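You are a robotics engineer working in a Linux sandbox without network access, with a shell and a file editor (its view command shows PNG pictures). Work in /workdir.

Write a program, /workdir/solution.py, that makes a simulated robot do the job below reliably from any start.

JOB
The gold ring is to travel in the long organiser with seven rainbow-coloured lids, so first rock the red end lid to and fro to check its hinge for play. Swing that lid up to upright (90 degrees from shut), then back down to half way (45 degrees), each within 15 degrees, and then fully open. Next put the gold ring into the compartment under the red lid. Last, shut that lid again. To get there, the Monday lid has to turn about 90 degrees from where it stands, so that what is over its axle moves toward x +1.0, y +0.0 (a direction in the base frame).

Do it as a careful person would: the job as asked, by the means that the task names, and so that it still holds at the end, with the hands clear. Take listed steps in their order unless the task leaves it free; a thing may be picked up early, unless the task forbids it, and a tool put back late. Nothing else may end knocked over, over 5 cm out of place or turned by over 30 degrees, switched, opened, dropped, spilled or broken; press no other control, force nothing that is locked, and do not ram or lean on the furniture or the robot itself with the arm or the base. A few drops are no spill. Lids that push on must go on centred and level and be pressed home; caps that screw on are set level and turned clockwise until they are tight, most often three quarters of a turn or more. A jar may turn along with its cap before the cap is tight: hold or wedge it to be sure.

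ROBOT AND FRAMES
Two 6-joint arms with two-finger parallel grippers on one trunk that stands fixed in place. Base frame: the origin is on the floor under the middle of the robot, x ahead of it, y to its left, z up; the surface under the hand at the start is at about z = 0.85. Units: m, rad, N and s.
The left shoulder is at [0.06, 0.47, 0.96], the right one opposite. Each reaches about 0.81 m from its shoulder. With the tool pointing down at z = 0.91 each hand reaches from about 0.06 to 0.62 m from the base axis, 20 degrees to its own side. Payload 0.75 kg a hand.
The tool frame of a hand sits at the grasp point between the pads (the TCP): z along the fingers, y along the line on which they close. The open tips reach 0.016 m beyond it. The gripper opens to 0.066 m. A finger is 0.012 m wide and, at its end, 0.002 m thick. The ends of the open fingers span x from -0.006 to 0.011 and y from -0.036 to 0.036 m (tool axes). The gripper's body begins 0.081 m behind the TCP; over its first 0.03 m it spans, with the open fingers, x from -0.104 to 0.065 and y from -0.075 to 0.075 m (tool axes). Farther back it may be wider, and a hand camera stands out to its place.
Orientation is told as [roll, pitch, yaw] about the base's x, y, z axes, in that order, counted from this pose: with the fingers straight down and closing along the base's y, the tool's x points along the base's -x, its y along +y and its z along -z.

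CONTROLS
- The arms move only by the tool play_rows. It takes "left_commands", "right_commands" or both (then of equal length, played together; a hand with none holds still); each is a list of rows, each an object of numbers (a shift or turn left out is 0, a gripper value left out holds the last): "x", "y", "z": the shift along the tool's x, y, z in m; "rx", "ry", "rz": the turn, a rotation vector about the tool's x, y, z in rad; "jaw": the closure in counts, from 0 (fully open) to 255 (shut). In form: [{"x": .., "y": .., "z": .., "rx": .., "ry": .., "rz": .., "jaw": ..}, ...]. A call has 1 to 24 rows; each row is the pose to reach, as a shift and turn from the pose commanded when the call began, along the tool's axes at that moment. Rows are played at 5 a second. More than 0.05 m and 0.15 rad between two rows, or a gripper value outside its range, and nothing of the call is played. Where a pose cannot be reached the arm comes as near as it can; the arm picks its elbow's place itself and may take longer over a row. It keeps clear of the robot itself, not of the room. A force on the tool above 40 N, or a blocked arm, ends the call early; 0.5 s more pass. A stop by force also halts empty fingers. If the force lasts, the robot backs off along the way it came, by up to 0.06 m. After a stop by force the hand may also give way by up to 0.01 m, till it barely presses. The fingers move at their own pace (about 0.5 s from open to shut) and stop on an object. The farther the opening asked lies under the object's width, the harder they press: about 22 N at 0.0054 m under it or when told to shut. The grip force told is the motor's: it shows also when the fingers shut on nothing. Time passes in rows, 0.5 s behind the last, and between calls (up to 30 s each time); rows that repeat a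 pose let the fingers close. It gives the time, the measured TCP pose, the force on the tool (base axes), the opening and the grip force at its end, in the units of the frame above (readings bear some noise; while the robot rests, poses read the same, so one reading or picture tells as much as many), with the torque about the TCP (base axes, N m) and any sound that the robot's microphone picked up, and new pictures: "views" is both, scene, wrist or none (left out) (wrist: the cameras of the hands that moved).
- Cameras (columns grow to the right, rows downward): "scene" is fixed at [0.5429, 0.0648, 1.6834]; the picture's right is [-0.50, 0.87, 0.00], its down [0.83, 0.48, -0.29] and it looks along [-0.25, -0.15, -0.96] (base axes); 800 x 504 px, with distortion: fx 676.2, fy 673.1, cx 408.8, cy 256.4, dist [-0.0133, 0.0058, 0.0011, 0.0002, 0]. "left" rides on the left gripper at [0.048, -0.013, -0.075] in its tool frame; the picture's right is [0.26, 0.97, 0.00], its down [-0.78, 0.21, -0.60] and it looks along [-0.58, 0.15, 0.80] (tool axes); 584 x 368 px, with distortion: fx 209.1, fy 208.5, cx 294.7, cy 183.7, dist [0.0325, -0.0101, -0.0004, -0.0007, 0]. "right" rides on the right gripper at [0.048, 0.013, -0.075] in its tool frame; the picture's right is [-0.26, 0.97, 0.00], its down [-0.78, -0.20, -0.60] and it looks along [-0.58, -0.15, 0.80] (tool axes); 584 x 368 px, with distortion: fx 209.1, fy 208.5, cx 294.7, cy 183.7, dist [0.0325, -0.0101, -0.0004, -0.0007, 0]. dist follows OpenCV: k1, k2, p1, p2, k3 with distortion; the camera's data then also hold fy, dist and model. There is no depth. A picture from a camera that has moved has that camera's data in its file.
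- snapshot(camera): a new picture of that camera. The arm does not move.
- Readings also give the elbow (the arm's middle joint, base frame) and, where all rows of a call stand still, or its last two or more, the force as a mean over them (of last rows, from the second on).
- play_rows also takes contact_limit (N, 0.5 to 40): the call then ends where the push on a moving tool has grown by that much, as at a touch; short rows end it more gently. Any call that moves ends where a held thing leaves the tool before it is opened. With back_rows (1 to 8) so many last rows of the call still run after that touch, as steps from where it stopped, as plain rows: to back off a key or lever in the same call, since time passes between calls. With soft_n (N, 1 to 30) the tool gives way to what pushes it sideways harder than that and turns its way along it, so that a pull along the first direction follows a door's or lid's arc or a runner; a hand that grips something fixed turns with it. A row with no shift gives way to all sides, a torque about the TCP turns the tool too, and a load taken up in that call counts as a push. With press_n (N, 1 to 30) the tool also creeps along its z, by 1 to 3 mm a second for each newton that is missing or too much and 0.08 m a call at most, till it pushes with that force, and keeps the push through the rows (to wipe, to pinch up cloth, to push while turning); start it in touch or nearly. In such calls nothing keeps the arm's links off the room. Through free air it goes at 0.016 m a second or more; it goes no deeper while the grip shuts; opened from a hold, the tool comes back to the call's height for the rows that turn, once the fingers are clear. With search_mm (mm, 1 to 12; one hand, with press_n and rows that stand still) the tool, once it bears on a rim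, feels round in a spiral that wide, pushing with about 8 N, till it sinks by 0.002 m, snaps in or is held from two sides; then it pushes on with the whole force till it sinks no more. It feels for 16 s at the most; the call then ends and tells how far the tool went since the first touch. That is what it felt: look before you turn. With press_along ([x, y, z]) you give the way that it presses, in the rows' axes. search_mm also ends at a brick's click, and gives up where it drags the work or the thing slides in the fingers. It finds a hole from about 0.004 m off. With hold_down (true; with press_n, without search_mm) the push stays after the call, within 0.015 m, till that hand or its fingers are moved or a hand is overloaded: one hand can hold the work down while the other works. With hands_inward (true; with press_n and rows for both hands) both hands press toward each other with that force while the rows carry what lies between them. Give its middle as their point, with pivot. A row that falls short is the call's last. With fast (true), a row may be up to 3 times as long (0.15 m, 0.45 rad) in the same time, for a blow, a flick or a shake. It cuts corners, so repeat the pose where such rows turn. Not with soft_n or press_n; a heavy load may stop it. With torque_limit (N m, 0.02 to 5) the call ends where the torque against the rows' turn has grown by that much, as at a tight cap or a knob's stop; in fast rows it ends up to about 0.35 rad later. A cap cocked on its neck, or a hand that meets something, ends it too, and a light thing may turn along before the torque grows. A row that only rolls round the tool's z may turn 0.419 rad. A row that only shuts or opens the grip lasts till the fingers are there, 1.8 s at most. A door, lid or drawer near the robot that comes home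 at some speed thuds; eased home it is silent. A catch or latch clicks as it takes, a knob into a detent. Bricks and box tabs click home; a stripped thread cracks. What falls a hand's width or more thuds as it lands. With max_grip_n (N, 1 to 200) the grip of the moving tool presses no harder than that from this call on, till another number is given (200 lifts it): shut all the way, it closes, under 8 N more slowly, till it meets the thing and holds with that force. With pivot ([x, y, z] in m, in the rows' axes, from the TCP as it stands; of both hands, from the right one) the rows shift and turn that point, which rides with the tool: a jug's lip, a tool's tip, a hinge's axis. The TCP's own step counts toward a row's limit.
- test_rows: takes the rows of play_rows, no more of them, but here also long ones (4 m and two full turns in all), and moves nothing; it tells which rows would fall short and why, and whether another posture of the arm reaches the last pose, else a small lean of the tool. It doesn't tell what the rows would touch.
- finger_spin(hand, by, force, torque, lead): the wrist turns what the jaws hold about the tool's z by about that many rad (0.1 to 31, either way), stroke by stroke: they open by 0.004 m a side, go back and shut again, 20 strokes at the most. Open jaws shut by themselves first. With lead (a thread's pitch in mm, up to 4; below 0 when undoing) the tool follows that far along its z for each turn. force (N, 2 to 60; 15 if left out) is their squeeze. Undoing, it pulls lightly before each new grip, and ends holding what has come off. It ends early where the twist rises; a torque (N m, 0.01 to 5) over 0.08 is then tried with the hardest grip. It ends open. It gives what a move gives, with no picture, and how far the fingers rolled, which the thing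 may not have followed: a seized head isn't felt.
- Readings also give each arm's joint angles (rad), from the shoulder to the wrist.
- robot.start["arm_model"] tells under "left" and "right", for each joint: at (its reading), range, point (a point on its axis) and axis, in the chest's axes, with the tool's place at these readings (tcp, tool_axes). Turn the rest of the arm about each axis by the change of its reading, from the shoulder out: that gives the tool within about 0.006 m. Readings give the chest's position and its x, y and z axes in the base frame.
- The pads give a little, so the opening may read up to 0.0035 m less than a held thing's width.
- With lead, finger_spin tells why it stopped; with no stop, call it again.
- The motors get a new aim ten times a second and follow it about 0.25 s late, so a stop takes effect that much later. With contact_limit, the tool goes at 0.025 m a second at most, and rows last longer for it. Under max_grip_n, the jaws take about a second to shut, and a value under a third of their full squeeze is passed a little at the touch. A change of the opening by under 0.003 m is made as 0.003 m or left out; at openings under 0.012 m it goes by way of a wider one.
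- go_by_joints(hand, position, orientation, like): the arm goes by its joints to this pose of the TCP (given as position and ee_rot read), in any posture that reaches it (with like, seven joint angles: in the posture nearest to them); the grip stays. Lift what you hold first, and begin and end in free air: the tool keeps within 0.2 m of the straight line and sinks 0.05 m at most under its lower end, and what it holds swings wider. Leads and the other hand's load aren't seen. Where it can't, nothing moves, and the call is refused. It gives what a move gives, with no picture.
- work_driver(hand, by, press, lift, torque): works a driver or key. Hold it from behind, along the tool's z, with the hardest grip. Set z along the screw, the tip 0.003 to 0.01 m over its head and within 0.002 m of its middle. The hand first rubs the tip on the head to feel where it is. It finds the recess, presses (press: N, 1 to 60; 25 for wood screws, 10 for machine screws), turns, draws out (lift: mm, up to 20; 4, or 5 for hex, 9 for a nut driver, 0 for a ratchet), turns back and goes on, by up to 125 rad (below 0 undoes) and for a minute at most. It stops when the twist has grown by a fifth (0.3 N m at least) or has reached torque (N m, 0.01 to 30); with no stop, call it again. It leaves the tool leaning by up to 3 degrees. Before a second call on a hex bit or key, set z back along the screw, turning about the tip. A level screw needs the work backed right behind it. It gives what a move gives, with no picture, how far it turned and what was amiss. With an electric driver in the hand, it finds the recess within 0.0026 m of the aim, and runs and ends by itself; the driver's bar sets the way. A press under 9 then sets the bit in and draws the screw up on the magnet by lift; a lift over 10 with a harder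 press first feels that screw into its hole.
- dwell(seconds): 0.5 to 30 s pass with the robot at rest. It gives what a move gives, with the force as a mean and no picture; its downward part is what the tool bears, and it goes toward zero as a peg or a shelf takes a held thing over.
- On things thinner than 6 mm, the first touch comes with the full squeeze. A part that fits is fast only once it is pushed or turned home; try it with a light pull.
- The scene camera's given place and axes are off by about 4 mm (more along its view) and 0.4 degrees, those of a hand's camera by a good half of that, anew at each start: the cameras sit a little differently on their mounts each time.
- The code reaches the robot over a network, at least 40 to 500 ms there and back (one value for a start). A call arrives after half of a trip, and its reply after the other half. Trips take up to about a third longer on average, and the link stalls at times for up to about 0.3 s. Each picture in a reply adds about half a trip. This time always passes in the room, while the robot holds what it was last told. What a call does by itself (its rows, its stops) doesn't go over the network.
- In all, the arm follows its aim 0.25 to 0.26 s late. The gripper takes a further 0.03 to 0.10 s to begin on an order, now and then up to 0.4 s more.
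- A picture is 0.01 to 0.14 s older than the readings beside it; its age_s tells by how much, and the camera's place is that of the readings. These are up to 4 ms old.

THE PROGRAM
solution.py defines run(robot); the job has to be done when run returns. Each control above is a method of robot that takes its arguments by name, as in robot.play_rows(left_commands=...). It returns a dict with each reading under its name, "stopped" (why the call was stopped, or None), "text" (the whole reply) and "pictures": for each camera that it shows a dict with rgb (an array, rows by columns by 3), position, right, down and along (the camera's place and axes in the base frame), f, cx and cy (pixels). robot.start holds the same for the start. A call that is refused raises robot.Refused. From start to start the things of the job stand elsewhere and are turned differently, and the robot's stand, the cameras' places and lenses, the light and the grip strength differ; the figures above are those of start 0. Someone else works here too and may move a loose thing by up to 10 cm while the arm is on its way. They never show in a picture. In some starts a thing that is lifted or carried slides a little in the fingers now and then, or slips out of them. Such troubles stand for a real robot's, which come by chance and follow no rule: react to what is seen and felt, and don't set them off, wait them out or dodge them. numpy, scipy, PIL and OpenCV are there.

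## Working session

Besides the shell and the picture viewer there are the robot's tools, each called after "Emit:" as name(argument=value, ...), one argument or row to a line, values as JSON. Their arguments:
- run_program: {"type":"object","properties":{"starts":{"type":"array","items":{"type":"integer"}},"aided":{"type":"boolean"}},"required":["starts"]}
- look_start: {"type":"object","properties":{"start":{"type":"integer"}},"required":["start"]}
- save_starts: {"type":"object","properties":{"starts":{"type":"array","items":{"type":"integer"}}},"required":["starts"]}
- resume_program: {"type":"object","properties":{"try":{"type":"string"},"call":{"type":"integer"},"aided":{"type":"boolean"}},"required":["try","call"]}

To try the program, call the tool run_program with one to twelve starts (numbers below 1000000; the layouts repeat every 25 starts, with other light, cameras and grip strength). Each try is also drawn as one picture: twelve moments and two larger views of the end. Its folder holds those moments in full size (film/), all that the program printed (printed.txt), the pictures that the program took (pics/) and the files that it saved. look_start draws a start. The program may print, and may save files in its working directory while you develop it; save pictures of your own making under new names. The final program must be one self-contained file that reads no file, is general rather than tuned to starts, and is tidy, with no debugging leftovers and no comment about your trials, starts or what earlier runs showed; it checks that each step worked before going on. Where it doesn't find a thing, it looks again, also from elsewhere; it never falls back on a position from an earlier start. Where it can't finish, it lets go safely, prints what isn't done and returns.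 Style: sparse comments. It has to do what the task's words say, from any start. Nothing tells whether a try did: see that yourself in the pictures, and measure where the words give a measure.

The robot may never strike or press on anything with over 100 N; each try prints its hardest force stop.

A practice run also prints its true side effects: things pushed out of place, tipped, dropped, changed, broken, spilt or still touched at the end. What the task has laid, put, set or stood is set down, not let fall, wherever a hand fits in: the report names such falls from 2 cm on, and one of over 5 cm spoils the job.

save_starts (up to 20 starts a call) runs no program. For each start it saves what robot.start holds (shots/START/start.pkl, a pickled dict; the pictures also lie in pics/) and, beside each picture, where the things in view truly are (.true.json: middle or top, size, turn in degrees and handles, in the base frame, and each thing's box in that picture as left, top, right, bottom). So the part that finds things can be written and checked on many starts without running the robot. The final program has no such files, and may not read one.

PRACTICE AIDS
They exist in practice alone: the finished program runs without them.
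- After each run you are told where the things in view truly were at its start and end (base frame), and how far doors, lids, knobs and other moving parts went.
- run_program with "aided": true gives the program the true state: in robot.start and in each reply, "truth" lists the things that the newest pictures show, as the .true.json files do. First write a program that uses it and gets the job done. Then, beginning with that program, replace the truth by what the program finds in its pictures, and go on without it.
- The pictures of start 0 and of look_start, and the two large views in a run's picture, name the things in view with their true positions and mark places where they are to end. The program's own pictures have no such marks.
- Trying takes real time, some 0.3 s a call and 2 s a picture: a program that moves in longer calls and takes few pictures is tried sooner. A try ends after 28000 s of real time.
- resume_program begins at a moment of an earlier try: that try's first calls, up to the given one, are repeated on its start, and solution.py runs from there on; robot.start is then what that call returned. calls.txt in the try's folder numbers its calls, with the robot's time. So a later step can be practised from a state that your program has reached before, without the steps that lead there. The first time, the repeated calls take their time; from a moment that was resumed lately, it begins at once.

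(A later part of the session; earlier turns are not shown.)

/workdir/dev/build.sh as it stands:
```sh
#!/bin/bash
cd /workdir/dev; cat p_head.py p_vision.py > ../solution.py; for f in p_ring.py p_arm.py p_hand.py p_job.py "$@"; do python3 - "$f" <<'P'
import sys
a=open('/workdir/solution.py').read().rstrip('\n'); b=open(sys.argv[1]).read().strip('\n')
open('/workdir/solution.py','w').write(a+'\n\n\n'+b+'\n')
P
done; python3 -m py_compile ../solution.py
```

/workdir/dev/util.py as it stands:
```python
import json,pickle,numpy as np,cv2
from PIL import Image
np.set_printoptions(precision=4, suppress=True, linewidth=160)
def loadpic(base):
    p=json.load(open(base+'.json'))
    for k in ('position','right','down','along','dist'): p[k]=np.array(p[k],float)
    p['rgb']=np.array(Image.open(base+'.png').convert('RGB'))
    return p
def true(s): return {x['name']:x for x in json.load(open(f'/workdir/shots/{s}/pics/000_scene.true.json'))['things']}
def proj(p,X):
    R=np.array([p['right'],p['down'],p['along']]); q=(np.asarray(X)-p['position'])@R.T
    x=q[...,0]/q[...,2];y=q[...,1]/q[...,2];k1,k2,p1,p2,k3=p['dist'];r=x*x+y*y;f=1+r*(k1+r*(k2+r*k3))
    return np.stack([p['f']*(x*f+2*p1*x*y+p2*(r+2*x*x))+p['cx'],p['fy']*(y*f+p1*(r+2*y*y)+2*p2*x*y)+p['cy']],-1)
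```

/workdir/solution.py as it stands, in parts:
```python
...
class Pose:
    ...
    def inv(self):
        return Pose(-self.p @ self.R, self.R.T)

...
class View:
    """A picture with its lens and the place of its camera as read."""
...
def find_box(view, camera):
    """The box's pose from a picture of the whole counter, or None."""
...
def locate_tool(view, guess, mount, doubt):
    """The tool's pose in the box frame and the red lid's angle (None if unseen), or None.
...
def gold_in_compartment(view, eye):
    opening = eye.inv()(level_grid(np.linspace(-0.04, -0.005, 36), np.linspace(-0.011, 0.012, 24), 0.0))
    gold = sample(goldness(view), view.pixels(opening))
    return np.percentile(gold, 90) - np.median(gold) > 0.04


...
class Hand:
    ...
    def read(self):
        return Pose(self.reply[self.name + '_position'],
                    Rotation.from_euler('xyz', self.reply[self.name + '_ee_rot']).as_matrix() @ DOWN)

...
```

```bash
cd /workdir/dev; ./build.sh; awk 'length>120 {print FILENAME": "FNR}' ../solution.py; cat > chk.py <<'E'
# offline check of final-build runs: lid angles from the wrist pictures, ring in the well, box shift
import sys,glob,os; sys.path.insert(0,'/workdir/dev')
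from util import *
from multiprocessing import Pool
src=open('/workdir/solution.py').read().split('import pickle, sys, traceback')[0]; exec(src)
def one(d):
    fs=sorted(glob.glob(d+'/pics/*.json'))[5:]; box=None; ang=[]; P=[]; ins=[]
    for f in fs:
        v=View(loadpic(f[:-5]))
        if 'scene' in f:
            b=find_box(v,v.pose)
            if b is not None: box=b; P.append(b.p[:2]*1e3); ins.append(bool(gold_in_compartment(v,b.inv()*v.pose))); ang.append('S')
            continue
        r=locate_tool(v,box.inv()*v.pose,Pose(),(0.012,0.008,4,4))
        if r and r[1] is not None and (not ang or ang[-1]=='S' or abs(ang[-1]-r[1])>6): ang.append(round(r[1]))
    return '%s %s in well %s shift %s'%(d.split('start')[1],' '.join(map(str,ang)),ins[-1],np.round(P[-1]-P[-2]))
if __name__=='__main__':
    for l in Pool(2).map(one,sorted(sum((glob.glob(f'/workdir/runs/{n}_*') for n in sys.argv[1:]),[]))): print(l)
E
OMP_NUM_THREADS=1 python chk.py 045
```

```text
4000 S S 0 44 89 47 117 S 125 S 122 11 0 in well True shift [ 0. -0.]
4001 S S 1 47 89 44 120 S 123 S 122 10 1 in well True shift [-1. -0.]
4002 S S 0 8 1 72 88 43 119 S 114 S 120 5 in well True shift [-0.  0.]
4003 S S 0 7 1 62 90 45 119 S 117 S 120 5 in well True shift [-1. -1.]
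4004 S S -1 6 73 86 44 117 S 108 115 S 121 6 0 in well True shift [ 2. -0.]
4005 S S 0 7 0 62 92 47 118 S 125 in well False shift [5. 2.]
4006 S S 1 52 93 50 119 S 118 S 120 7 0 in well True shift [1. 0.]
4007 S S 0 6 52 87 45 117 S 97 115 S 122 5 in well True shift [ 2. -0.]
4008 S S 0 74 90 44 118 S 120 S 122 11 0 in well True shift [-9. -1.]
4009 S S 0 53 91 46 118 S 116 S 121 6 in well True shift [1. 0.]
4010 S S 0 7 0 47 91 47 119 S 118 109 S 120 5 in well True shift [-0. -1.]
4011 S S 0 9 1 40 91 46 116 S 112 S 119 5 in well True shift [0. 1.]
```

Emit:
run_program(
  starts=[4012,4013,4014,4015,4016,4017,4018,4019,4020,4021,4022,4023],
)

```text
start 4012: the program ran to its end; ended at 183 s after 117 calls; force stops 0; side effects: none; picture: runs/051_start4012/film.png
truly, at the start (base frame, m): Monday lid middle [0.477, -0.086, 0.876], turned to -0.0 degrees (shut 0.0, open 120.0); gold ring middle [0.421, -0.072, 0.853], turned -28.0 degrees; Monday compartment top [0.48, -0.086, 0.853], turned -90.0 degrees; Saturday lid middle [0.477, -0.259, 0.876], turned to -0.0 degrees (shut 0.0, open 120.0); Friday lid middle [0.477, -0.225, 0.876], turned to -0.0 degrees (shut 0.0, open 120.0); Sunday lid middle [0.477, -0.294, 0.876], turned to -0.0 degrees (shut 0.0, open 120.0); Thursday lid middle [0.477, -0.19, 0.876], turned to -0.0 degrees (shut 0.0, open 120.0); Wednesday lid middle [0.477, -0.156, 0.876], turned to -0.0 degrees (shut 0.0, open 120.0); weekly pill organiser middle [0.48, -0.19, 0.862], turned -90.0 degrees; Tuesday lid middle [0.477, -0.121, 0.876], turned to -0.0 degrees (shut 0.0, open 120.0); travel bottle cap middle [0.61, 0.13, 0.968], turned -80.0 degrees; mixing cup middle [0.6, 0.02, 0.885], turned -90.0 degrees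; travel bottle middle [0.61, 0.13, 0.911], turned -80.0 degrees; sponge middle [0.62, -0.41, 0.866]; hand wash bottle pump middle [0.715, 0.03, 1.009], slid to -0.0 (shut 0.0, open 0.012); measuring jug middle [0.63, 0.28, 0.922], turned 110.0 degrees
truly, at the end (base frame, m): Monday lid middle [0.48, -0.082, 0.876], turned to -0.0 degrees (shut 0.0, open 120.0); gold ring middle [0.485, -0.079, 0.856], turned 43.0 degrees; Monday compartment top [0.483, -0.082, 0.853], turned -91.0 degrees; Sunday lid middle [0.478, -0.289, 0.876], turned to -0.0 degrees (shut 0.0, open 120.0); Saturday lid middle [0.478, -0.254, 0.876], turned to -0.0 degrees (shut 0.0, open 120.0); Friday lid middle [0.478, -0.22, 0.876], turned to -0.0 degrees (shut 0.0, open 120.0); Thursday lid middle [0.479, -0.185, 0.876], turned to -0.0 degrees (shut 0.0, open 120.0); weekly pill organiser middle [0.482, -0.185, 0.862], turned -91.0 degrees; Wednesday lid middle [0.479, -0.151, 0.876], turned to -0.0 degrees (shut 0.0, open 120.0); Tuesday lid middle [0.48, -0.116, 0.876], turned to -0.0 degrees (shut 0.0, open 120.0); travel bottle cap middle [0.61, 0.13, 0.968], turned -80.0 degrees; measuring jug middle [0.63, 0.28, 0.922], turned 110.0 degrees; travel bottle middle [0.61, 0.13, 0.911], turned -80.0 degrees; sponge middle [0.62, -0.41, 0.866]; silver ring middle [0.61, 0.422, 0.857], turned -90.0 degrees
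truly, parts that move: Monday lid turns from 0 (shut) to 120 (open) degrees: -0 at the start, -0 to 120 on the way, -0 at the end; Saturday lid turns from 0 (shut) to 120 (open) degrees: -0 at the start, -0 to -0 on the way, -0 at the end; Friday lid turns from 0 (shut) to 120 (open) degrees: -0 at the start, -0 to -0 on the way, -0 at the end; Sunday lid turns from 0 (shut) to 120 (open) degrees: -0 at the start, -0 to -0 on the way, -0 at the end; Thursday lid turns from 0 (shut) to 120 (open) degrees: -0 at the start, -0 to -0 on the way, -0 at the end; Wednesday lid turns from 0 (shut) to 120 (open) degrees: -0 at the start, -0 to -0 on the way, -0 at the end; Tuesday lid turns from 0 (shut) to 120 (open) degrees: -0 at the start, -0 to -0 on the way, -0 at the end; hand wash bottle pump slides from 0 (shut) to 12 (open) mm: -0 at the start, -0 to -0 on the way, -0 at the end
Done.

start 4013: the program ran to its end; ended at 202 s after 129 calls; force stops 0; side effects: none; picture: runs/051_start4013/film.png
truly, at the start (base frame, m): Monday lid middle [0.527, -0.036, 0.876], turned to -0.0 degrees (shut 0.0, open 120.0); gold ring middle [0.368, -0.011, 0.853], turned 109.0 degrees; Monday compartment top [0.53, -0.036, 0.853], turned -90.0 degrees; Thursday lid middle [0.527, -0.14, 0.876], turned to -0.0 degrees (shut 0.0, open 120.0); Friday lid middle [0.527, -0.175, 0.876], turned to -0.0 degrees (shut 0.0, open 120.0); Wednesday lid middle [0.527, -0.105, 0.876], turned to -0.0 degrees (shut 0.0, open 120.0); Saturday lid middle [0.527, -0.209, 0.876], turned to -0.0 degrees (shut 0.0, open 120.0); Tuesday lid middle [0.527, -0.071, 0.876], turned to -0.0 degrees (shut 0.0, open 120.0); weekly pill organiser middle [0.53, -0.14, 0.862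], turned -90.0 degrees; Sunday lid middle [0.527, -0.244, 0.876], turned to -0.0 degrees (shut 0.0, open 120.0); travel bottle cap middle [0.66, 0.18, 0.968], turned -80.0 degrees; mixing cup middle [0.65, 0.07, 0.885], turned -90.0 degrees; travel bottle middle [0.66, 0.18, 0.911], turned -80.0 degrees
truly, at the end (base frame, m): Monday lid middle [0.532, -0.033, 0.876], turned to -0.0 degrees (shut 0.0, open 120.0); Monday compartment top [0.535, -0.033, 0.853], turned -91.0 degrees; Sunday lid middle [0.527, -0.241, 0.876], turned to -0.0 degrees (shut 0.0, open 120.0); Saturday lid middle [0.528, -0.206, 0.876], turned to -0.0 degrees (shut 0.0, open 120.0); Friday lid middle [0.529, -0.172, 0.876], turned to -0.0 degrees (shut 0.0, open 120.0); Thursday lid middle [0.53, -0.137, 0.876], turned to -0.0 degrees (shut 0.0, open 120.0); weekly pill organiser middle [0.533, -0.137, 0.862], turned -91.0 degrees; Wednesday lid middle [0.53, -0.102, 0.876], turned to -0.0 degrees (shut 0.0, open 120.0); Tuesday lid middle [0.531, -0.068, 0.876], turned to -0.0 degrees (shut 0.0, open 120.0)
truly, parts that move: Monday lid turns from 0 (shut) to 120 (open) degrees: -0 at the start, -0 to 120 on the way, -0 at the end; Thursday lid turns from 0 (shut) to 120 (open) degrees: -0 at the start, -0 to -0 on the way, -0 at the end; Friday lid turns from 0 (shut) to 120 (open) degrees: -0 at the start, -0 to -0 on the way, -0 at the end; Wednesday lid turns from 0 (shut) to 120 (open) degrees: -0 at the start, -0 to -0 on the way, -0 at the end; Saturday lid turns from 0 (shut) to 120 (open) degrees: -0 at the start, -0 to -0 on the way, -0 at the end; Tuesday lid turns from 0 (shut) to 120 (open) degrees: -0 at the start, -0 to -0 on the way, -0 at the end; Sunday lid turns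 from 0 (shut) to 120 (open) degrees: -0 at the start, -0 to -0 on the way, -0 at the end
Done.

start 4014: the program ran to its end; ended at 191 s after 128 calls; force stops 0; side effects: none; picture: runs/051_start4014/film.png
truly, at the start (base frame, m): Monday lid middle [0.477, 0.014, 0.876], turned to -0.0 degrees (shut 0.0, open 120.0); gold ring middle [0.312, 0.002, 0.853], turned -9.0 degrees; Monday compartment top [0.48, 0.014, 0.853], turned -90.0 degrees; Saturday lid middle [0.477, -0.159, 0.876], turned to -0.0 degrees (shut 0.0, open 120.0); Friday lid middle [0.477, -0.125, 0.876], turned to -0.0 degrees (shut 0.0, open 120.0); Sunday lid middle [0.477, -0.194, 0.876], turned to -0.0 degrees (shut 0.0, open 120.0); Thursday lid middle [0.477, -0.09, 0.876], turned to -0.0 degrees (shut 0.0, open 120.0); Wednesday lid middle [0.477, -0.056, 0.876], turned to -0.0 degrees (shut 0.0, open 120.0); weekly pill organiser middle [0.48, -0.09, 0.862], turned -90.0 degrees; Tuesday lid middle [0.477, -0.021, 0.876], turned to -0.0 degrees (shut 0.0, open 120.0); travel bottle cap middle [0.61, 0.23, 0.968], turned -80.0 degrees; travel bottle middle [0.61, 0.23, 0.911], turned -80.0 degrees; mixing cup middle [0.6, 0.12, 0.885], turned -90.0 degrees; sponge middle [0.62, -0.31, 0.866]; measuring jug middle [0.63, 0.38, 0.922], turned 110.0 degrees; hand wash bottle pump middle [0.715, 0.13, 1.009], slid to -0.0 (shut 0.0, open 0.012)
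truly, at the end (base frame, m): Monday lid middle [0.483, 0.02, 0.876], turned to -0.0 degrees (shut 0.0, open 120.0); Monday compartment top [0.486, 0.02, 0.853], turned -91.0 degrees; Sunday lid middle [0.479, -0.188, 0.876], turned to -0.0 degrees (shut 0.0, open 120.0); Saturday lid middle [0.48, -0.153, 0.876], turned to -0.0 degrees (shut 0.0, open 120.0); Friday lid middle [0.48, -0.119, 0.876], turned to -0.0 degrees (shut 0.0, open 120.0); Thursday lid middle [0.481, -0.084, 0.876], turned to -0.0 degrees (shut 0.0, open 120.0); weekly pill organiser middle [0.484, -0.084, 0.862], turned -91.0 degrees; travel bottle cap middle [0.61, 0.23, 0.968], turned -80.0 degrees; Wednesday lid middle [0.481, -0.05, 0.876], turned to -0.0 degrees (shut 0.0, open 120.0); travel bottle middle [0.61, 0.23, 0.911], turned -80.0 degrees; Tuesday lid middle [0.482, -0.015, 0.876], turned to -0.0 degrees (shut 0.0, open 120.0); sponge middle [0.62, -0.31, 0.866]; measuring jug middle [0.63, 0.38, 0.922], turned 110.0 degrees; mixing cup middle [0.6, 0.12, 0.885], turned -90.0 degrees
truly, parts that move: Monday lid turns from 0 (shut) to 120 (open) degrees: -0 at the start, -0 to 120 on the way, -0 at the end; Saturday lid turns from 0 (shut) to 120 (open) degrees: -0 at the start, -0 to -0 on the way, -0 at the end; Friday lid turns from 0 (shut) to 120 (open) degrees: -0 at the start, -0 to -0 on the way, -0 at the end; Sunday lid turns from 0 (shut) to 120 (open) degrees: -0 at the start, -0 to -0 on the way, -0 at the end; Thursday lid turns from 0 (shut) to 120 (open) degrees: -0 at the start, -0 to -0 on the way, -0 at the end; Wednesday lid turns from 0 (shut) to 120 (open) degrees: -0 at the start, -0 to -0 on the way, -0 at the end; Tuesday lid turns from 0 (shut) to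 120 (open) degrees: -0 at the start, -0 to -0 on the way, -0 at the end; hand wash bottle pump slides from 0 (shut) to 12 (open) mm: -0 at the start, -0 to -0 on the way, -0 at the end
Done.

start 4015: the program ran to its end; ended at 190 s after 121 calls; force stops 0; side effects: none; picture: runs/051_start4015/film.png
truly, at the start (base frame, m): Monday lid middle [0.527, -0.036, 0.876], turned to -0.0 degrees (shut 0.0, open 120.0); gold ring middle [0.477, -0.009, 0.853], turned 62.0 degrees; Monday compartment top [0.53, -0.036, 0.853], turned -90.0 degrees; Friday lid middle [0.527, -0.175, 0.876], turned to -0.0 degrees (shut 0.0, open 120.0); Thursday lid middle [0.527, -0.14, 0.876], turned to -0.0 degrees (shut 0.0, open 120.0); Saturday lid middle [0.527, -0.209, 0.876], turned to -0.0 degrees (shut 0.0, open 120.0); Wednesday lid middle [0.527, -0.106, 0.876], turned to -0.0 degrees (shut 0.0, open 120.0); Sunday lid middle [0.527, -0.244, 0.876], turned to -0.0 degrees (shut 0.0, open 120.0); weekly pill organiser middle [0.53, -0.14, 0.862], turned -90.0 degrees; Tuesday lid middle [0.527, -0.071, 0.876], turned to -0.0 degrees (shut 0.0, open 120.0); travel bottle cap middle [0.66, 0.18, 0.968], turned -80.0 degrees; mixing cup middle [0.65, 0.07, 0.885], turned -90.0 degrees; travel bottle middle [0.66, 0.18, 0.911], turned -80.0 degrees
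truly, at the end (base frame, m): Monday lid middle [0.529, -0.031, 0.876], turned to -0.0 degrees (shut 0.0, open 120.0); gold ring middle [0.534, -0.035, 0.856], turned 111.0 degrees; Monday compartment top [0.533, -0.031, 0.853], turned -91.0 degrees; Sunday lid middle [0.525, -0.238, 0.876], turned to -0.0 degrees (shut 0.0, open 120.0); Saturday lid middle [0.526, -0.203, 0.876], turned to -0.0 degrees (shut 0.0, open 120.0); Friday lid middle [0.527, -0.169, 0.876], turned to -0.0 degrees (shut 0.0, open 120.0); Thursday lid middle [0.527, -0.134, 0.876], turned to -0.0 degrees (shut 0.0, open 120.0); weekly pill organiser middle [0.531, -0.134, 0.862], turned -91.0 degrees; Wednesday lid middle [0.528, -0.1, 0.876], turned to -0.0 degrees (shut 0.0, open 120.0); Tuesday lid middle [0.529, -0.065, 0.876], turned to -0.0 degrees (shut 0.0, open 120.0)
truly, parts that move: Monday lid turns from 0 (shut) to 120 (open) degrees: -0 at the start, -0 to 120 on the way, -0 at the end; Friday lid turns from 0 (shut) to 120 (open) degrees: -0 at the start, -0 to -0 on the way, -0 at the end; Thursday lid turns from 0 (shut) to 120 (open) degrees: -0 at the start, -0 to -0 on the way, -0 at the end; Saturday lid turns from 0 (shut) to 120 (open) degrees: -0 at the start, -0 to -0 on the way, -0 at the end; Wednesday lid turns from 0 (shut) to 120 (open) degrees: -0 at the start, -0 to -0 on the way, -0 at the end; Sunday lid turns from 0 (shut) to 120 (open) degrees: -0 at the start, -0 to -0 on the way, -0 at the end; Tuesday lid turns from 0 (shut) to 120 (open) degrees: -0 at the start, -0 to -0 on the way, -0 at the end
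Done.

start 4016: the program ran to its end; ended at 195 s after 122 calls; force stops 0; side effects: none; picture: runs/051_start4016/film.png
truly, at the start (base frame, m): Monday lid middle [0.477, 0.014, 0.876], turned to -0.0 degrees (shut 0.0, open 120.0); gold ring middle [0.458, 0.077, 0.853], turned -62.0 degrees; Monday compartment top [0.48, 0.014, 0.853], turned -90.0 degrees; Tuesday lid middle [0.477, -0.021, 0.876], turned to -0.0 degrees (shut 0.0, open 120.0); Thursday lid middle [0.477, -0.09, 0.876], turned to -0.0 degrees (shut 0.0, open 120.0); Wednesday lid middle [0.477, -0.055, 0.876], turned to -0.0 degrees (shut 0.0, open 120.0); Friday lid middle [0.477, -0.125, 0.876], turned to -0.0 degrees (shut 0.0, open 120.0); Saturday lid middle [0.477, -0.159, 0.876], turned to -0.0 degrees (shut 0.0, open 120.0); weekly pill organiser middle [0.48, -0.09, 0.862], turned -90.0 degrees; Sunday lid middle [0.477, -0.194, 0.876], turned to -0.0 degrees (shut 0.0, open 120.0); travel bottle cap middle [0.61, 0.23, 0.968], turned -80.0 degrees; mixing cup middle [0.6, 0.12, 0.885], turned -90.0 degrees; travel bottle middle [0.61, 0.23, 0.911], turned -80.0 degrees; hand wash bottle pump middle [0.715, 0.13, 1.009], slid to -0.0 (shut 0.0, open 0.012); measuring jug middle [0.63, 0.38, 0.922], turned 110.0 degrees; hand wash bottle middle [0.72, 0.13, 0.917], turned -90.0 degrees
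truly, at the end (base frame, m): Monday lid middle [0.483, 0.017, 0.876], turned to -0.0 degrees (shut 0.0, open 120.0); Monday compartment top [0.487, 0.017, 0.853], turned -91.0 degrees; Sunday lid middle [0.478, -0.19, 0.876], turned to -0.0 degrees (shut 0.0, open 120.0); Saturday lid middle [0.479, -0.156, 0.876], turned to -0.0 degrees (shut 0.0, open 120.0); Friday lid middle [0.48, -0.121, 0.876], turned to -0.0 degrees (shut 0.0, open 120.0); Thursday lid middle [0.481, -0.087, 0.876], turned to -0.0 degrees (shut 0.0, open 120.0); weekly pill organiser middle [0.484, -0.087, 0.862], turned -91.0 degrees; Wednesday lid middle [0.482, -0.052, 0.876], turned to -0.0 degrees (shut 0.0, open 120.0); Tuesday lid middle [0.483, -0.018, 0.876], turned to -0.0 degrees (shut 0.0, open 120.0); sponge middle [0.62, -0.31, 0.866]; mixing cup middle [0.6, 0.12, 0.885], turned -90.0 degrees
truly, parts that move: Monday lid turns from 0 (shut) to 120 (open) degrees: -0 at the start, -0 to 120 on the way, -0 at the end; Tuesday lid turns from 0 (shut) to 120 (open) degrees: -0 at the start, -0 to -0 on the way, -0 at the end; Thursday lid turns from 0 (shut) to 120 (open) degrees: -0 at the start, -0 to -0 on the way, -0 at the end; Wednesday lid turns from 0 (shut) to 120 (open) degrees: -0 at the start, -0 to -0 on the way, -0 at the end; Friday lid turns from 0 (shut) to 120 (open) degrees: -0 at the start, -0 to -0 on the way, -0 at the end; Saturday lid turns from 0 (shut) to 120 (open) degrees: -0 at the start, -0 to -0 on the way, -0 at the end; Sunday lid turns from 0 (shut) to 120 (open) degrees: -0 at the start, -0 to -0 on the way, -0 at the end; hand wash bottle pump slides from 0 (shut) to 12 (open) mm: -0 at the start, -0 to -0 on the way, -0 at the end
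Done.

start 4017: the program ran to its end; ended at 192 s after 116 calls; force stops 0; side effects: none; picture: runs/051_start4017/film.png
truly, at the start (base frame, m): Monday lid middle [0.527, 0.014, 0.876], turned to -0.0 degrees (shut 0.0, open 120.0); gold ring middle [0.523, 0.136, 0.853], turned -21.0 degrees; Monday compartment top [0.53, 0.014, 0.853], turned -90.0 degrees; Thursday lid middle [0.527, -0.09, 0.876], turned to -0.0 degrees (shut 0.0, open 120.0); Wednesday lid middle [0.527, -0.056, 0.876], turned to -0.0 degrees (shut 0.0, open 120.0); Friday lid middle [0.527, -0.125, 0.876], turned to -0.0 degrees (shut 0.0, open 120.0); Tuesday lid middle [0.527, -0.021, 0.876], turned to -0.0 degrees (shut 0.0, open 120.0); Saturday lid middle [0.527, -0.159, 0.876], turned to -0.0 degrees (shut 0.0, open 120.0); weekly pill organiser middle [0.53, -0.09, 0.862], turned -90.0 degrees; Sunday lid middle [0.527, -0.194, 0.876], turned to -0.0 degrees (shut 0.0, open 120.0); travel bottle cap middle [0.66, 0.23, 0.968], turned -80.0 degrees; mixing cup middle [0.65, 0.12, 0.885], turned -90.0 degrees; travel bottle middle [0.66, 0.23, 0.911], turned -80.0 degrees; hand wash bottle pump middle [0.765, 0.13, 1.009], slid to -0.0 (shut 0.0, open 0.012); measuring jug middle [0.68, 0.38, 0.922], turned 110.0 degrees
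truly, at the end (base frame, m): Monday lid middle [0.534, 0.016, 0.876], turned to -0.0 degrees (shut 0.0, open 120.0); Monday compartment top [0.537, 0.016, 0.853], turned -91.0 degrees; Sunday lid middle [0.53, -0.192, 0.876], turned to -0.0 degrees (shut 0.0, open 120.0); Saturday lid middle [0.531, -0.157, 0.876], turned to -0.0 degrees (shut 0.0, open 120.0); Friday lid middle [0.531, -0.123, 0.876], turned to -0.0 degrees (shut 0.0, open 120.0); Thursday lid middle [0.532, -0.088, 0.876], turned to -0.0 degrees (shut 0.0, open 120.0); weekly pill organiser middle [0.535, -0.088, 0.862], turned -91.0 degrees; Wednesday lid middle [0.533, -0.054, 0.876], turned to -0.0 degrees (shut 0.0, open 120.0); Tuesday lid middle [0.533, -0.019, 0.876], turned to -0.0 degrees (shut 0.0, open 120.0); travel bottle middle [0.66, 0.23, 0.911], turned -80.0 degrees
truly, parts that move: Monday lid turns from 0 (shut) to 120 (open) degrees: -0 at the start, -0 to 120 on the way, -0 at the end; Thursday lid turns from 0 (shut) to 120 (open) degrees: -0 at the start, -0 to -0 on the way, -0 at the end; Wednesday lid turns from 0 (shut) to 120 (open) degrees: -0 at the start, -0 to -0 on the way, -0 at the end; Friday lid turns from 0 (shut) to 120 (open) degrees: -0 at the start, -0 to -0 on the way, -0 at the end; Tuesday lid turns from 0 (shut) to 120 (open) degrees: -0 at the start, -0 to -0 on the way, -0 at the end; Saturday lid turns from 0 (shut) to 120 (open) degrees: -0 at the start, -0 to -0 on the way, -0 at the end; Sunday lid turns from 0 (shut) to 120 (open) degrees: -0 at the start, -0 to -0 on the way, -0 at the end; hand wash bottle pump slides from 0 (shut) to 12 (open) mm: -0 at the start, -0 to -0 on the way, -0 at the end
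Done.

start 4018: the program ran to its end; ended at 164 s after 120 calls; force stops 0; side effects: none; picture: runs/051_start4018/film.png
truly, at the start (base frame, m): Monday lid middle [0.477, -0.036, 0.876], turned to -0.0 degrees (shut 0.0, open 120.0); gold ring middle [0.346, -0.13, 0.853], turned 153.0 degrees; Monday compartment top [0.48, -0.036, 0.853], turned -90.0 degrees; Friday lid middle [0.477, -0.175, 0.876], turned to -0.0 degrees (shut 0.0, open 120.0); Saturday lid middle [0.477, -0.209, 0.876], turned to -0.0 degrees (shut 0.0, open 120.0); Thursday lid middle [0.477, -0.14, 0.876], turned to -0.0 degrees (shut 0.0, open 120.0); Sunday lid middle [0.477, -0.244, 0.876], turned to -0.0 degrees (shut 0.0, open 120.0); Wednesday lid middle [0.477, -0.106, 0.876], turned to -0.0 degrees (shut 0.0, open 120.0); weekly pill organiser middle [0.48, -0.14, 0.862], turned -90.0 degrees; Tuesday lid middle [0.477, -0.071, 0.876], turned to -0.0 degrees (shut 0.0, open 120.0); travel bottle cap middle [0.61, 0.18, 0.968], turned -80.0 degrees; mixing cup middle [0.6, 0.07, 0.885], turned -90.0 degrees; travel bottle middle [0.61, 0.18, 0.911], turned -80.0 degrees; sponge middle [0.62, -0.36, 0.866]; vitamin caplet middle [0.693, -0.095, 0.857], turned -90.0 degrees; hand wash bottle pump middle [0.715, 0.08, 1.009], slid to -0.0 (shut 0.0, open 0.012)
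truly, at the end (base frame, m): Monday lid middle [0.478, -0.036, 0.876], turned to -0.0 degrees (shut 0.0, open 120.0); gold ring middle [0.485, -0.035, 0.856], turned 153.0 degrees; Monday compartment top [0.482, -0.036, 0.853], turned -90.0 degrees; Sunday lid middle [0.479, -0.243, 0.876], turned to -0.0 degrees (shut 0.0, open 120.0); Saturday lid middle [0.479, -0.209, 0.876], turned to -0.0 degrees (shut 0.0, open 120.0); Friday lid middle [0.479, -0.174, 0.876], turned to -0.0 degrees (shut 0.0, open 120.0); Thursday lid middle [0.479, -0.14, 0.876], turned to -0.0 degrees (shut 0.0, open 120.0); weekly pill organiser middle [0.482, -0.14, 0.862], turned -90.0 degrees; Wednesday lid middle [0.479, -0.105, 0.876], turned to -0.0 degrees (shut 0.0, open 120.0); Tuesday lid middle [0.478, -0.071, 0.876], turned to -0.0 degrees (shut 0.0, open 120.0); travel bottle cap middle [0.61, 0.18, 0.968], turned -80.0 degrees; measuring jug middle [0.63, 0.33, 0.922], turned 110.0 degrees; travel bottle middle [0.61, 0.18, 0.911], turned -80.0 degrees; sponge middle [0.62, -0.36, 0.866]
truly, parts that move: Monday lid turns from 0 (shut) to 120 (open) degrees: -0 at the start, -0 to 120 on the way, -0 at the end; Friday lid turns from 0 (shut) to 120 (open) degrees: -0 at the start, -0 to -0 on the way, -0 at the end; Saturday lid turns from 0 (shut) to 120 (open) degrees: -0 at the start, -0 to -0 on the way, -0 at the end; Thursday lid turns from 0 (shut) to 120 (open) degrees: -0 at the start, -0 to -0 on the way, -0 at the end; Sunday lid turns from 0 (shut) to 120 (open) degrees: -0 at the start, -0 to -0 on the way, -0 at the end; Wednesday lid turns from 0 (shut) to 120 (open) degrees: -0 at the start, -0 to -0 on the way, -0 at the end; Tuesday lid turns from 0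 (shut) to 120 (open) degrees: -0 at the start, -0 to -0 on the way, -0 at the end; hand wash bottle pump slides from 0 (shut) to 12 (open) mm: -0 at the start, -0 to -0 on the way, -0 at the end
Done.

start 4019: the program ran to its end; ended at 216 s after 136 calls; force stops 1, the hardest at 40 N; side effects: none; picture: runs/051_start4019/film.png
truly, at the start (base frame, m): Monday lid middle [0.427, 0.014, 0.876], turned to -0.0 degrees (shut 0.0, open 120.0); gold ring middle [0.318, 0.017, 0.853], turned -172.0 degrees; Monday compartment top [0.43, 0.014, 0.853], turned -90.0 degrees; Saturday lid middle [0.427, -0.159, 0.876], turned to -0.0 degrees (shut 0.0, open 120.0); Friday lid middle [0.427, -0.125, 0.876], turned to -0.0 degrees (shut 0.0, open 120.0); Sunday lid middle [0.427, -0.194, 0.876], turned to -0.0 degrees (shut 0.0, open 120.0); Thursday lid middle [0.427, -0.09, 0.876], turned to -0.0 degrees (shut 0.0, open 120.0); Wednesday lid middle [0.427, -0.055, 0.876], turned to -0.0 degrees (shut 0.0, open 120.0); weekly pill organiser middle [0.43, -0.09, 0.862], turned -90.0 degrees; Tuesday lid middle [0.427, -0.021, 0.876], turned to -0.0 degrees (shut 0.0, open 120.0); travel bottle cap middle [0.56, 0.23, 0.968], turned -80.0 degrees; travel bottle middle [0.56, 0.23, 0.911], turned -80.0 degrees; mixing cup middle [0.55, 0.12, 0.885], turned -90.0 degrees; sponge middle [0.57, -0.31, 0.866]; hand wash bottle pump middle [0.665, 0.13, 1.009], slid to -0.0 (shut 0.0, open 0.012); measuring jug middle [0.58, 0.38, 0.922], turned 110.0 degrees
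truly, at the end (base frame, m): Monday lid middle [0.434, 0.017, 0.876], turned to -0.0 degrees (shut 0.0, open 120.0); Monday compartment top [0.438, 0.017, 0.853], turned -92.0 degrees; Sunday lid middle [0.428, -0.19, 0.876], turned to -0.0 degrees (shut 0.0, open 120.0); Saturday lid middle [0.429, -0.156, 0.876], turned to -0.0 degrees (shut 0.0, open 120.0); Friday lid middle [0.43, -0.121, 0.876], turned to -0.0 degrees (shut 0.0, open 120.0); Thursday lid middle [0.431, -0.087, 0.876], turned to -0.0 degrees (shut 0.0, open 120.0); travel bottle cap middle [0.56, 0.23, 0.968], turned -80.0 degrees; weekly pill organiser middle [0.434, -0.087, 0.862], turned -92.0 degrees; Wednesday lid middle [0.432, -0.052, 0.876], turned to -0.0 degrees (shut 0.0, open 120.0); travel bottle middle [0.56, 0.23, 0.911], turned -80.0 degrees; sponge middle [0.57, -0.31, 0.866]; measuring jug middle [0.58, 0.38, 0.922], turned 110.0 degrees; Tuesday lid middle [0.433, -0.017, 0.876], turned to -0.0 degrees (shut 0.0, open 120.0); mixing cup middle [0.55, 0.12, 0.885], turned -90.0 degrees; lavender oil bottle cap middle [0.68, 0.23, 0.963], turned -90.0 degrees
truly, parts that move: Monday lid turns from 0 (shut) to 120 (open) degrees: -0 at the start, -0 to 120 on the way, -0 at the end; Saturday lid turns from 0 (shut) to 120 (open) degrees: -0 at the start, -0 to -0 on the way, -0 at the end; Friday lid turns from 0 (shut) to 120 (open) degrees: -0 at the start, -0 to -0 on the way, -0 at the end; Sunday lid turns from 0 (shut) to 120 (open) degrees: -0 at the start, -0 to -0 on the way, -0 at the end; Thursday lid turns from 0 (shut) to 120 (open) degrees: -0 at the start, -0 to -0 on the way, -0 at the end; Wednesday lid turns from 0 (shut) to 120 (open) degrees: -0 at the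 start, -0 to -0 on the way, -0 at the end; Tuesday lid turns from 0 (shut) to 120 (open) degrees: -0 at the start, -0 to -0 on the way, -0 at the end; hand wash bottle pump slides from 0 (shut) to 12 (open) mm: -0 at the start, -0 to -0 on the way, -0 at the end
Setback while rocking the red lid: the left arm was stopped.
Done.

start 4020: the program ran to its end; ended at 162 s after 114 calls; force stops 0; side effects: none; picture: runs/051_start4020/film.png
truly, at the start (base frame, m): Monday lid middle [0.427, -0.036, 0.876], turned to -0.0 degrees (shut 0.0, open 120.0); gold ring middle [0.352, 0.014, 0.853], turned 68.0 degrees; Monday compartment top [0.43, -0.036, 0.853], turned -90.0 degrees; Friday lid middle [0.427, -0.175, 0.876], turned to -0.0 degrees (shut 0.0, open 120.0); Thursday lid middle [0.427, -0.14, 0.876], turned to -0.0 degrees (shut 0.0, open 120.0); Saturday lid middle [0.427, -0.209, 0.876], turned to -0.0 degrees (shut 0.0, open 120.0); Wednesday lid middle [0.427, -0.105, 0.876], turned to -0.0 degrees (shut 0.0, open 120.0); Sunday lid middle [0.427, -0.244, 0.876], turned to -0.0 degrees (shut 0.0, open 120.0); Tuesday lid middle [0.427, -0.071, 0.876], turned to -0.0 degrees (shut 0.0, open 120.0); weekly pill organiser middle [0.43, -0.14, 0.862], turned -90.0 degrees; travel bottle cap middle [0.56, 0.18, 0.968], turned -80.0 degrees; mixing cup middle [0.55, 0.07, 0.885], turned -90.0 degrees; travel bottle middle [0.56, 0.18, 0.911], turned -80.0 degrees; hand wash bottle pump middle [0.665, 0.08, 1.009], slid to -0.0 (shut 0.0, open 0.012); measuring jug middle [0.58, 0.33, 0.922], turned 110.0 degrees; sponge middle [0.57, -0.36, 0.866]
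truly, at the end (base frame, m): Monday lid middle [0.43, -0.037, 0.876], turned to -0.0 degrees (shut 0.0, open 120.0); Monday compartment top [0.433, -0.037, 0.853], turned -90.0 degrees; Sunday lid middle [0.429, -0.244, 0.876], turned to -0.0 degrees (shut 0.0, open 120.0); Saturday lid middle [0.429, -0.21, 0.876], turned to -0.0 degrees (shut 0.0, open 120.0); Friday lid middle [0.429, -0.175, 0.876], turned to -0.0 degrees (shut 0.0, open 120.0); Thursday lid middle [0.429, -0.14, 0.876], turned to -0.0 degrees (shut 0.0, open 120.0); weekly pill organiser middle [0.433, -0.14, 0.862], turned -90.0 degrees; Wednesday lid middle [0.43, -0.106, 0.876], turned to -0.0 degrees (shut 0.0, open 120.0); Tuesday lid middle [0.43, -0.071, 0.876], turned to -0.0 degrees (shut 0.0, open 120.0); travel bottle cap middle [0.56, 0.18, 0.968], turned -80.0 degrees; measuring jug middle [0.58, 0.33, 0.922], turned 110.0 degrees; travel bottle middle [0.56, 0.18, 0.911], turned -80.0 degrees; sponge middle [0.57, -0.36, 0.866]; silver ring middle [0.56, 0.472, 0.857], turned -90.0 degrees; mixing cup middle [0.55, 0.07, 0.885], turned -90.0 degrees
truly, parts that move: Monday lid turns from 0 (shut) to 120 (open) degrees: -0 at the start, -0 to 120 on the way, -0 at the end; Friday lid turns from 0 (shut) to 120 (open) degrees: -0 at the start, -0 to -0 on the way, -0 at the end; Thursday lid turns from 0 (shut) to 120 (open) degrees: -0 at the start, -0 to -0 on the way, -0 at the end; Saturday lid turns from 0 (shut) to 120 (open) degrees: -0 at the start, -0 to -0 on the way, -0 at the end; Wednesday lid turns from 0 (shut) to 120 (open) degrees: -0 at the start, -0 to -0 on the way, -0 at the end; Sunday lid turns from 0 (shut) to 120 (open) degrees: -0 at the start, -0 to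 -0 on the way, -0 at the end; Tuesday lid turns from 0 (shut) to 120 (open) degrees: -0 at the start, -0 to -0 on the way, -0 at the end; hand wash bottle pump slides from 0 (shut) to 12 (open) mm: -0 at the start, -0 to -0 on the way, -0 at the end
Done.

start 4021: the program ran to its end; ended at 209 s after 128 calls; force stops 0; side effects: none; picture: runs/051_start4021/film.png
truly, at the start (base frame, m): Monday lid middle [0.427, -0.086, 0.876], turned to -0.0 degrees (shut 0.0, open 120.0); gold ring middle [0.319, -0.088, 0.853], turned -134.0 degrees; Monday compartment top [0.43, -0.086, 0.853], turned -90.0 degrees; Saturday lid middle [0.427, -0.259, 0.876], turned to -0.0 degrees (shut 0.0, open 120.0); Friday lid middle [0.427, -0.225, 0.876], turned to -0.0 degrees (shut 0.0, open 120.0); Sunday lid middle [0.427, -0.294, 0.876], turned to -0.0 degrees (shut 0.0, open 120.0); Thursday lid middle [0.427, -0.19, 0.876], turned to -0.0 degrees (shut 0.0, open 120.0); Wednesday lid middle [0.427, -0.155, 0.876], turned to -0.0 degrees (shut 0.0, open 120.0); weekly pill organiser middle [0.43, -0.19, 0.862], turned -90.0 degrees; Tuesday lid middle [0.427, -0.121, 0.876], turned to -0.0 degrees (shut 0.0, open 120.0); travel bottle cap middle [0.56, 0.13, 0.968], turned -80.0 degrees; mixing cup middle [0.55, 0.02, 0.885], turned -90.0 degrees; travel bottle middle [0.56, 0.13, 0.911], turned -80.0 degrees; sponge middle [0.57, -0.41, 0.866]; hand wash bottle pump middle [0.665, 0.03, 1.009], slid to -0.0 (shut 0.0, open 0.012); vitamin caplet middle [0.643, -0.145, 0.857], turned -90.0 degrees
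truly, at the end (base frame, m): Monday lid middle [0.434, -0.062, 0.876], turned to -0.0 degrees (shut 0.0, open 120.0); gold ring middle [0.44, -0.062, 0.856], turned -140.0 degrees; Monday compartment top [0.437, -0.062, 0.853], turned -91.0 degrees; Sunday lid middle [0.431, -0.27, 0.876], turned to -0.0 degrees (shut 0.0, open 120.0); Saturday lid middle [0.431, -0.235, 0.876], turned to -0.0 degrees (shut 0.0, open 120.0); Friday lid middle [0.432, -0.201, 0.876], turned to -0.0 degrees (shut 0.0, open 120.0); Thursday lid middle [0.432, -0.166, 0.876], turned to -0.0 degrees (shut 0.0, open 120.0); weekly pill organiser middle [0.436, -0.166, 0.862], turned -91.0 degrees; Wednesday lid middle [0.433, -0.131, 0.876], turned to -0.0 degrees (shut 0.0, open 120.0); Tuesday lid middle [0.433, -0.097, 0.876], turned to -0.0 degrees (shut 0.0, open 120.0); measuring jug middle [0.58, 0.28, 0.922], turned 110.0 degrees; travel bottle cap middle [0.56, 0.13, 0.968], turned -80.0 degrees; travel bottle middle [0.56, 0.13, 0.911], turned -80.0 degrees; sponge middle [0.57, -0.41, 0.866]; mixing cup middle [0.55, 0.02, 0.885], turned -90.0 degrees
truly, parts that move: Monday lid turns from 0 (shut) to 120 (open) degrees: -0 at the start, -0 to 120 on the way, -0 at the end; Saturday lid turns from 0 (shut) to 120 (open) degrees: -0 at the start, -0 to -0 on the way, -0 at the end; Friday lid turns from 0 (shut) to 120 (open) degrees: -0 at the start, -0 to -0 on the way, -0 at the end; Sunday lid turns from 0 (shut) to 120 (open) degrees: -0 at the start, -0 to -0 on the way, -0 at the end; Thursday lid turns from 0 (shut) to 120 (open) degrees: -0 at the start, -0 to -0 on the way, -0 at the end; Wednesday lid turns from 0 (shut) to 120 (open) degrees: -0 at the start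, -0 to -0 on the way, -0 at the end; Tuesday lid turns from 0 (shut) to 120 (open) degrees: -0 at the start, -0 to -0 on the way, -0 at the end; hand wash bottle pump slides from 0 (shut) to 12 (open) mm: -0 at the start, -0 to -0 on the way, -0 at the end
Done.

start 4022: the program ran to its end; ended at 195 s after 123 calls; force stops 0; side effects: none; picture: runs/051_start4022/film.png
truly, at the start (base frame, m): Monday lid middle [0.477, 0.014, 0.876], turned to -0.0 degrees (shut 0.0, open 120.0); gold ring middle [0.315, 0.027, 0.853], turned 116.0 degrees; Monday compartment top [0.48, 0.014, 0.853], turned -90.0 degrees; Thursday lid middle [0.477, -0.09, 0.876], turned to -0.0 degrees (shut 0.0, open 120.0); Wednesday lid middle [0.477, -0.055, 0.876], turned to -0.0 degrees (shut 0.0, open 120.0); Friday lid middle [0.477, -0.125, 0.876], turned to -0.0 degrees (shut 0.0, open 120.0); Tuesday lid middle [0.477, -0.021, 0.876], turned to -0.0 degrees (shut 0.0, open 120.0); Saturday lid middle [0.477, -0.159, 0.876], turned to -0.0 degrees (shut 0.0, open 120.0); weekly pill organiser middle [0.48, -0.09, 0.862], turned -90.0 degrees; Sunday lid middle [0.477, -0.194, 0.876], turned to -0.0 degrees (shut 0.0, open 120.0); travel bottle cap middle [0.61, 0.23, 0.968], turned -80.0 degrees; mixing cup middle [0.6, 0.12, 0.885], turned -90.0 degrees; travel bottle middle [0.61, 0.23, 0.911], turned -80.0 degrees; hand wash bottle pump middle [0.715, 0.13, 1.009], slid to -0.0 (shut 0.0, open 0.012); measuring jug middle [0.63, 0.38, 0.922], turned 110.0 degrees; hand wash bottle middle [0.72, 0.13, 0.917], turned -90.0 degrees
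truly, at the end (base frame, m): Monday lid middle [0.482, 0.013, 0.876], turned to -0.0 degrees (shut 0.0, open 120.0); Monday compartment top [0.486, 0.013, 0.853], turned -91.0 degrees; Sunday lid middle [0.478, -0.194, 0.876], turned to -0.0 degrees (shut 0.0, open 120.0); Saturday lid middle [0.479, -0.16, 0.876], turned to -0.0 degrees (shut 0.0, open 120.0); Friday lid middle [0.479, -0.125, 0.876], turned to -0.0 degrees (shut 0.0, open 120.0); Thursday lid middle [0.48, -0.09, 0.876], turned to -0.0 degrees (shut 0.0, open 120.0); weekly pill organiser middle [0.483, -0.091, 0.862], turned -91.0 degrees; Wednesday lid middle [0.481, -0.056, 0.876], turned to -0.0 degrees (shut 0.0, open 120.0); Tuesday lid middle [0.482, -0.021, 0.876], turned to -0.0 degrees (shut 0.0, open 120.0); sponge middle [0.62, -0.31, 0.866]; mixing cup middle [0.6, 0.12, 0.885], turned -90.0 degrees
truly, parts that move: Monday lid turns from 0 (shut) to 120 (open) degrees: -0 at the start, -0 to 120 on the way, -0 at the end; Thursday lid turns from 0 (shut) to 120 (open) degrees: -0 at the start, -0 to -0 on the way, -0 at the end; Wednesday lid turns from 0 (shut) to 120 (open) degrees: -0 at the start, -0 to -0 on the way, -0 at the end; Friday lid turns from 0 (shut) to 120 (open) degrees: -0 at the start, -0 to -0 on the way, -0 at the end; Tuesday lid turns from 0 (shut) to 120 (open) degrees: -0 at the start, -0 to -0 on the way, -0 at the end; Saturday lid turns from 0 (shut) to 120 (open) degrees: -0 at the start, -0 to -0 on the way, -0 at the end; Sunday lid turns from 0 (shut) to 120 (open) degrees: -0 at the start, -0 to -0 on the way, -0 at the end; hand wash bottle pump slides from 0 (shut) to 12 (open) mm: -0 at the start, -0 to -0 on the way, -0 at the end
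Done.

start 4023: the program ran to its end; ended at 189 s after 122 calls; force stops 0; side effects: none; picture: runs/051_start4023/film.png
truly, at the start (base frame, m): Monday lid middle [0.427, 0.014, 0.876], turned to -0.0 degrees (shut 0.0, open 120.0); gold ring middle [0.323, -0.003, 0.853], turned 34.0 degrees; Monday compartment top [0.43, 0.014, 0.853], turned -90.0 degrees; Friday lid middle [0.427, -0.125, 0.876], turned to -0.0 degrees (shut 0.0, open 120.0); Saturday lid middle [0.427, -0.159, 0.876], turned to -0.0 degrees (shut 0.0, open 120.0); Thursday lid middle [0.427, -0.09, 0.876], turned to -0.0 degrees (shut 0.0, open 120.0); Sunday lid middle [0.427, -0.194, 0.876], turned to -0.0 degrees (shut 0.0, open 120.0); Wednesday lid middle [0.427, -0.056, 0.876], turned to -0.0 degrees (shut 0.0, open 120.0); weekly pill organiser middle [0.43, -0.09, 0.862], turned -90.0 degrees; Tuesday lid middle [0.427, -0.021, 0.876], turned to -0.0 degrees (shut 0.0, open 120.0); travel bottle cap middle [0.56, 0.23, 0.968], turned -80.0 degrees; mixing cup middle [0.55, 0.12, 0.885], turned -90.0 degrees; travel bottle middle [0.56, 0.23, 0.911], turned -80.0 degrees; hand wash bottle pump middle [0.665, 0.13, 1.009], slid to -0.0 (shut 0.0, open 0.012); sponge middle [0.57, -0.31, 0.866]; measuring jug middle [0.58, 0.38, 0.922], turned 110.0 degrees
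truly, at the end (base frame, m): Monday lid middle [0.43, 0.013, 0.876], turned to -0.0 degrees (shut 0.0, open 120.0); Monday compartment top [0.433, 0.013, 0.853], turned -90.0 degrees; Sunday lid middle [0.429, -0.194, 0.876], turned to -0.0 degrees (shut 0.0, open 120.0); Saturday lid middle [0.429, -0.16, 0.876], turned to -0.0 degrees (shut 0.0, open 120.0); Friday lid middle [0.429, -0.125, 0.876], turned to -0.0 degrees (shut 0.0, open 120.0); Thursday lid middle [0.43, -0.091, 0.876], turned to -0.0 degrees (shut 0.0, open 120.0); travel bottle cap middle [0.56, 0.23, 0.968], turned -80.0 degrees; weekly pill organiser middle [0.433, -0.091, 0.862], turned -90.0 degrees; Wednesday lid middle [0.43, -0.056, 0.876], turned to -0.0 degrees (shut 0.0, open 120.0); travel bottle middle [0.56, 0.23, 0.911], turned -80.0 degrees; measuring jug middle [0.58, 0.38, 0.922], turned 110.0 degrees; Tuesday lid middle [0.43, -0.021, 0.876], turned to -0.0 degrees (shut 0.0, open 120.0); sponge middle [0.57, -0.31, 0.866]; mixing cup middle [0.55, 0.12, 0.885], turned -90.0 degrees; silver ring middle [0.56, 0.522, 0.857], turned -90.0 degrees; lavender oil bottle cap middle [0.68, 0.23, 0.963], turned -90.0 degrees
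truly, parts that move: Monday lid turns from 0 (shut) to 120 (open) degrees: -0 at the start, -0 to 120 on the way, -0 at the end; Friday lid turns from 0 (shut) to 120 (open) degrees: -0 at the start, -0 to -0 on the way, -0 at the end; Saturday lid turns from 0 (shut) to 120 (open) degrees: -0 at the start, -0 to -0 on the way, -0 at the end; Thursday lid turns from 0 (shut) to 120 (open) degrees: -0 at the start, -0 to -0 on the way, -0 at the end; Sunday lid turns from 0 (shut) to 120 (open) degrees: -0 at the start, -0 to -0 on the way, -0 at the end; Wednesday lid turns from 0 (shut) to 120 (open) degrees: -0 at the start, -0 to -0 on the way, -0 at the end; Tuesday lid turns from 0 (shut) to 120 (open) degrees: -0 at the start, -0 to -0 on the way, -0 at the end; hand wash bottle pump slides from 0 (shut) to 12 (open) mm: -0 at the start, -0 to -0 on the way, -0 at the end
Done.
```

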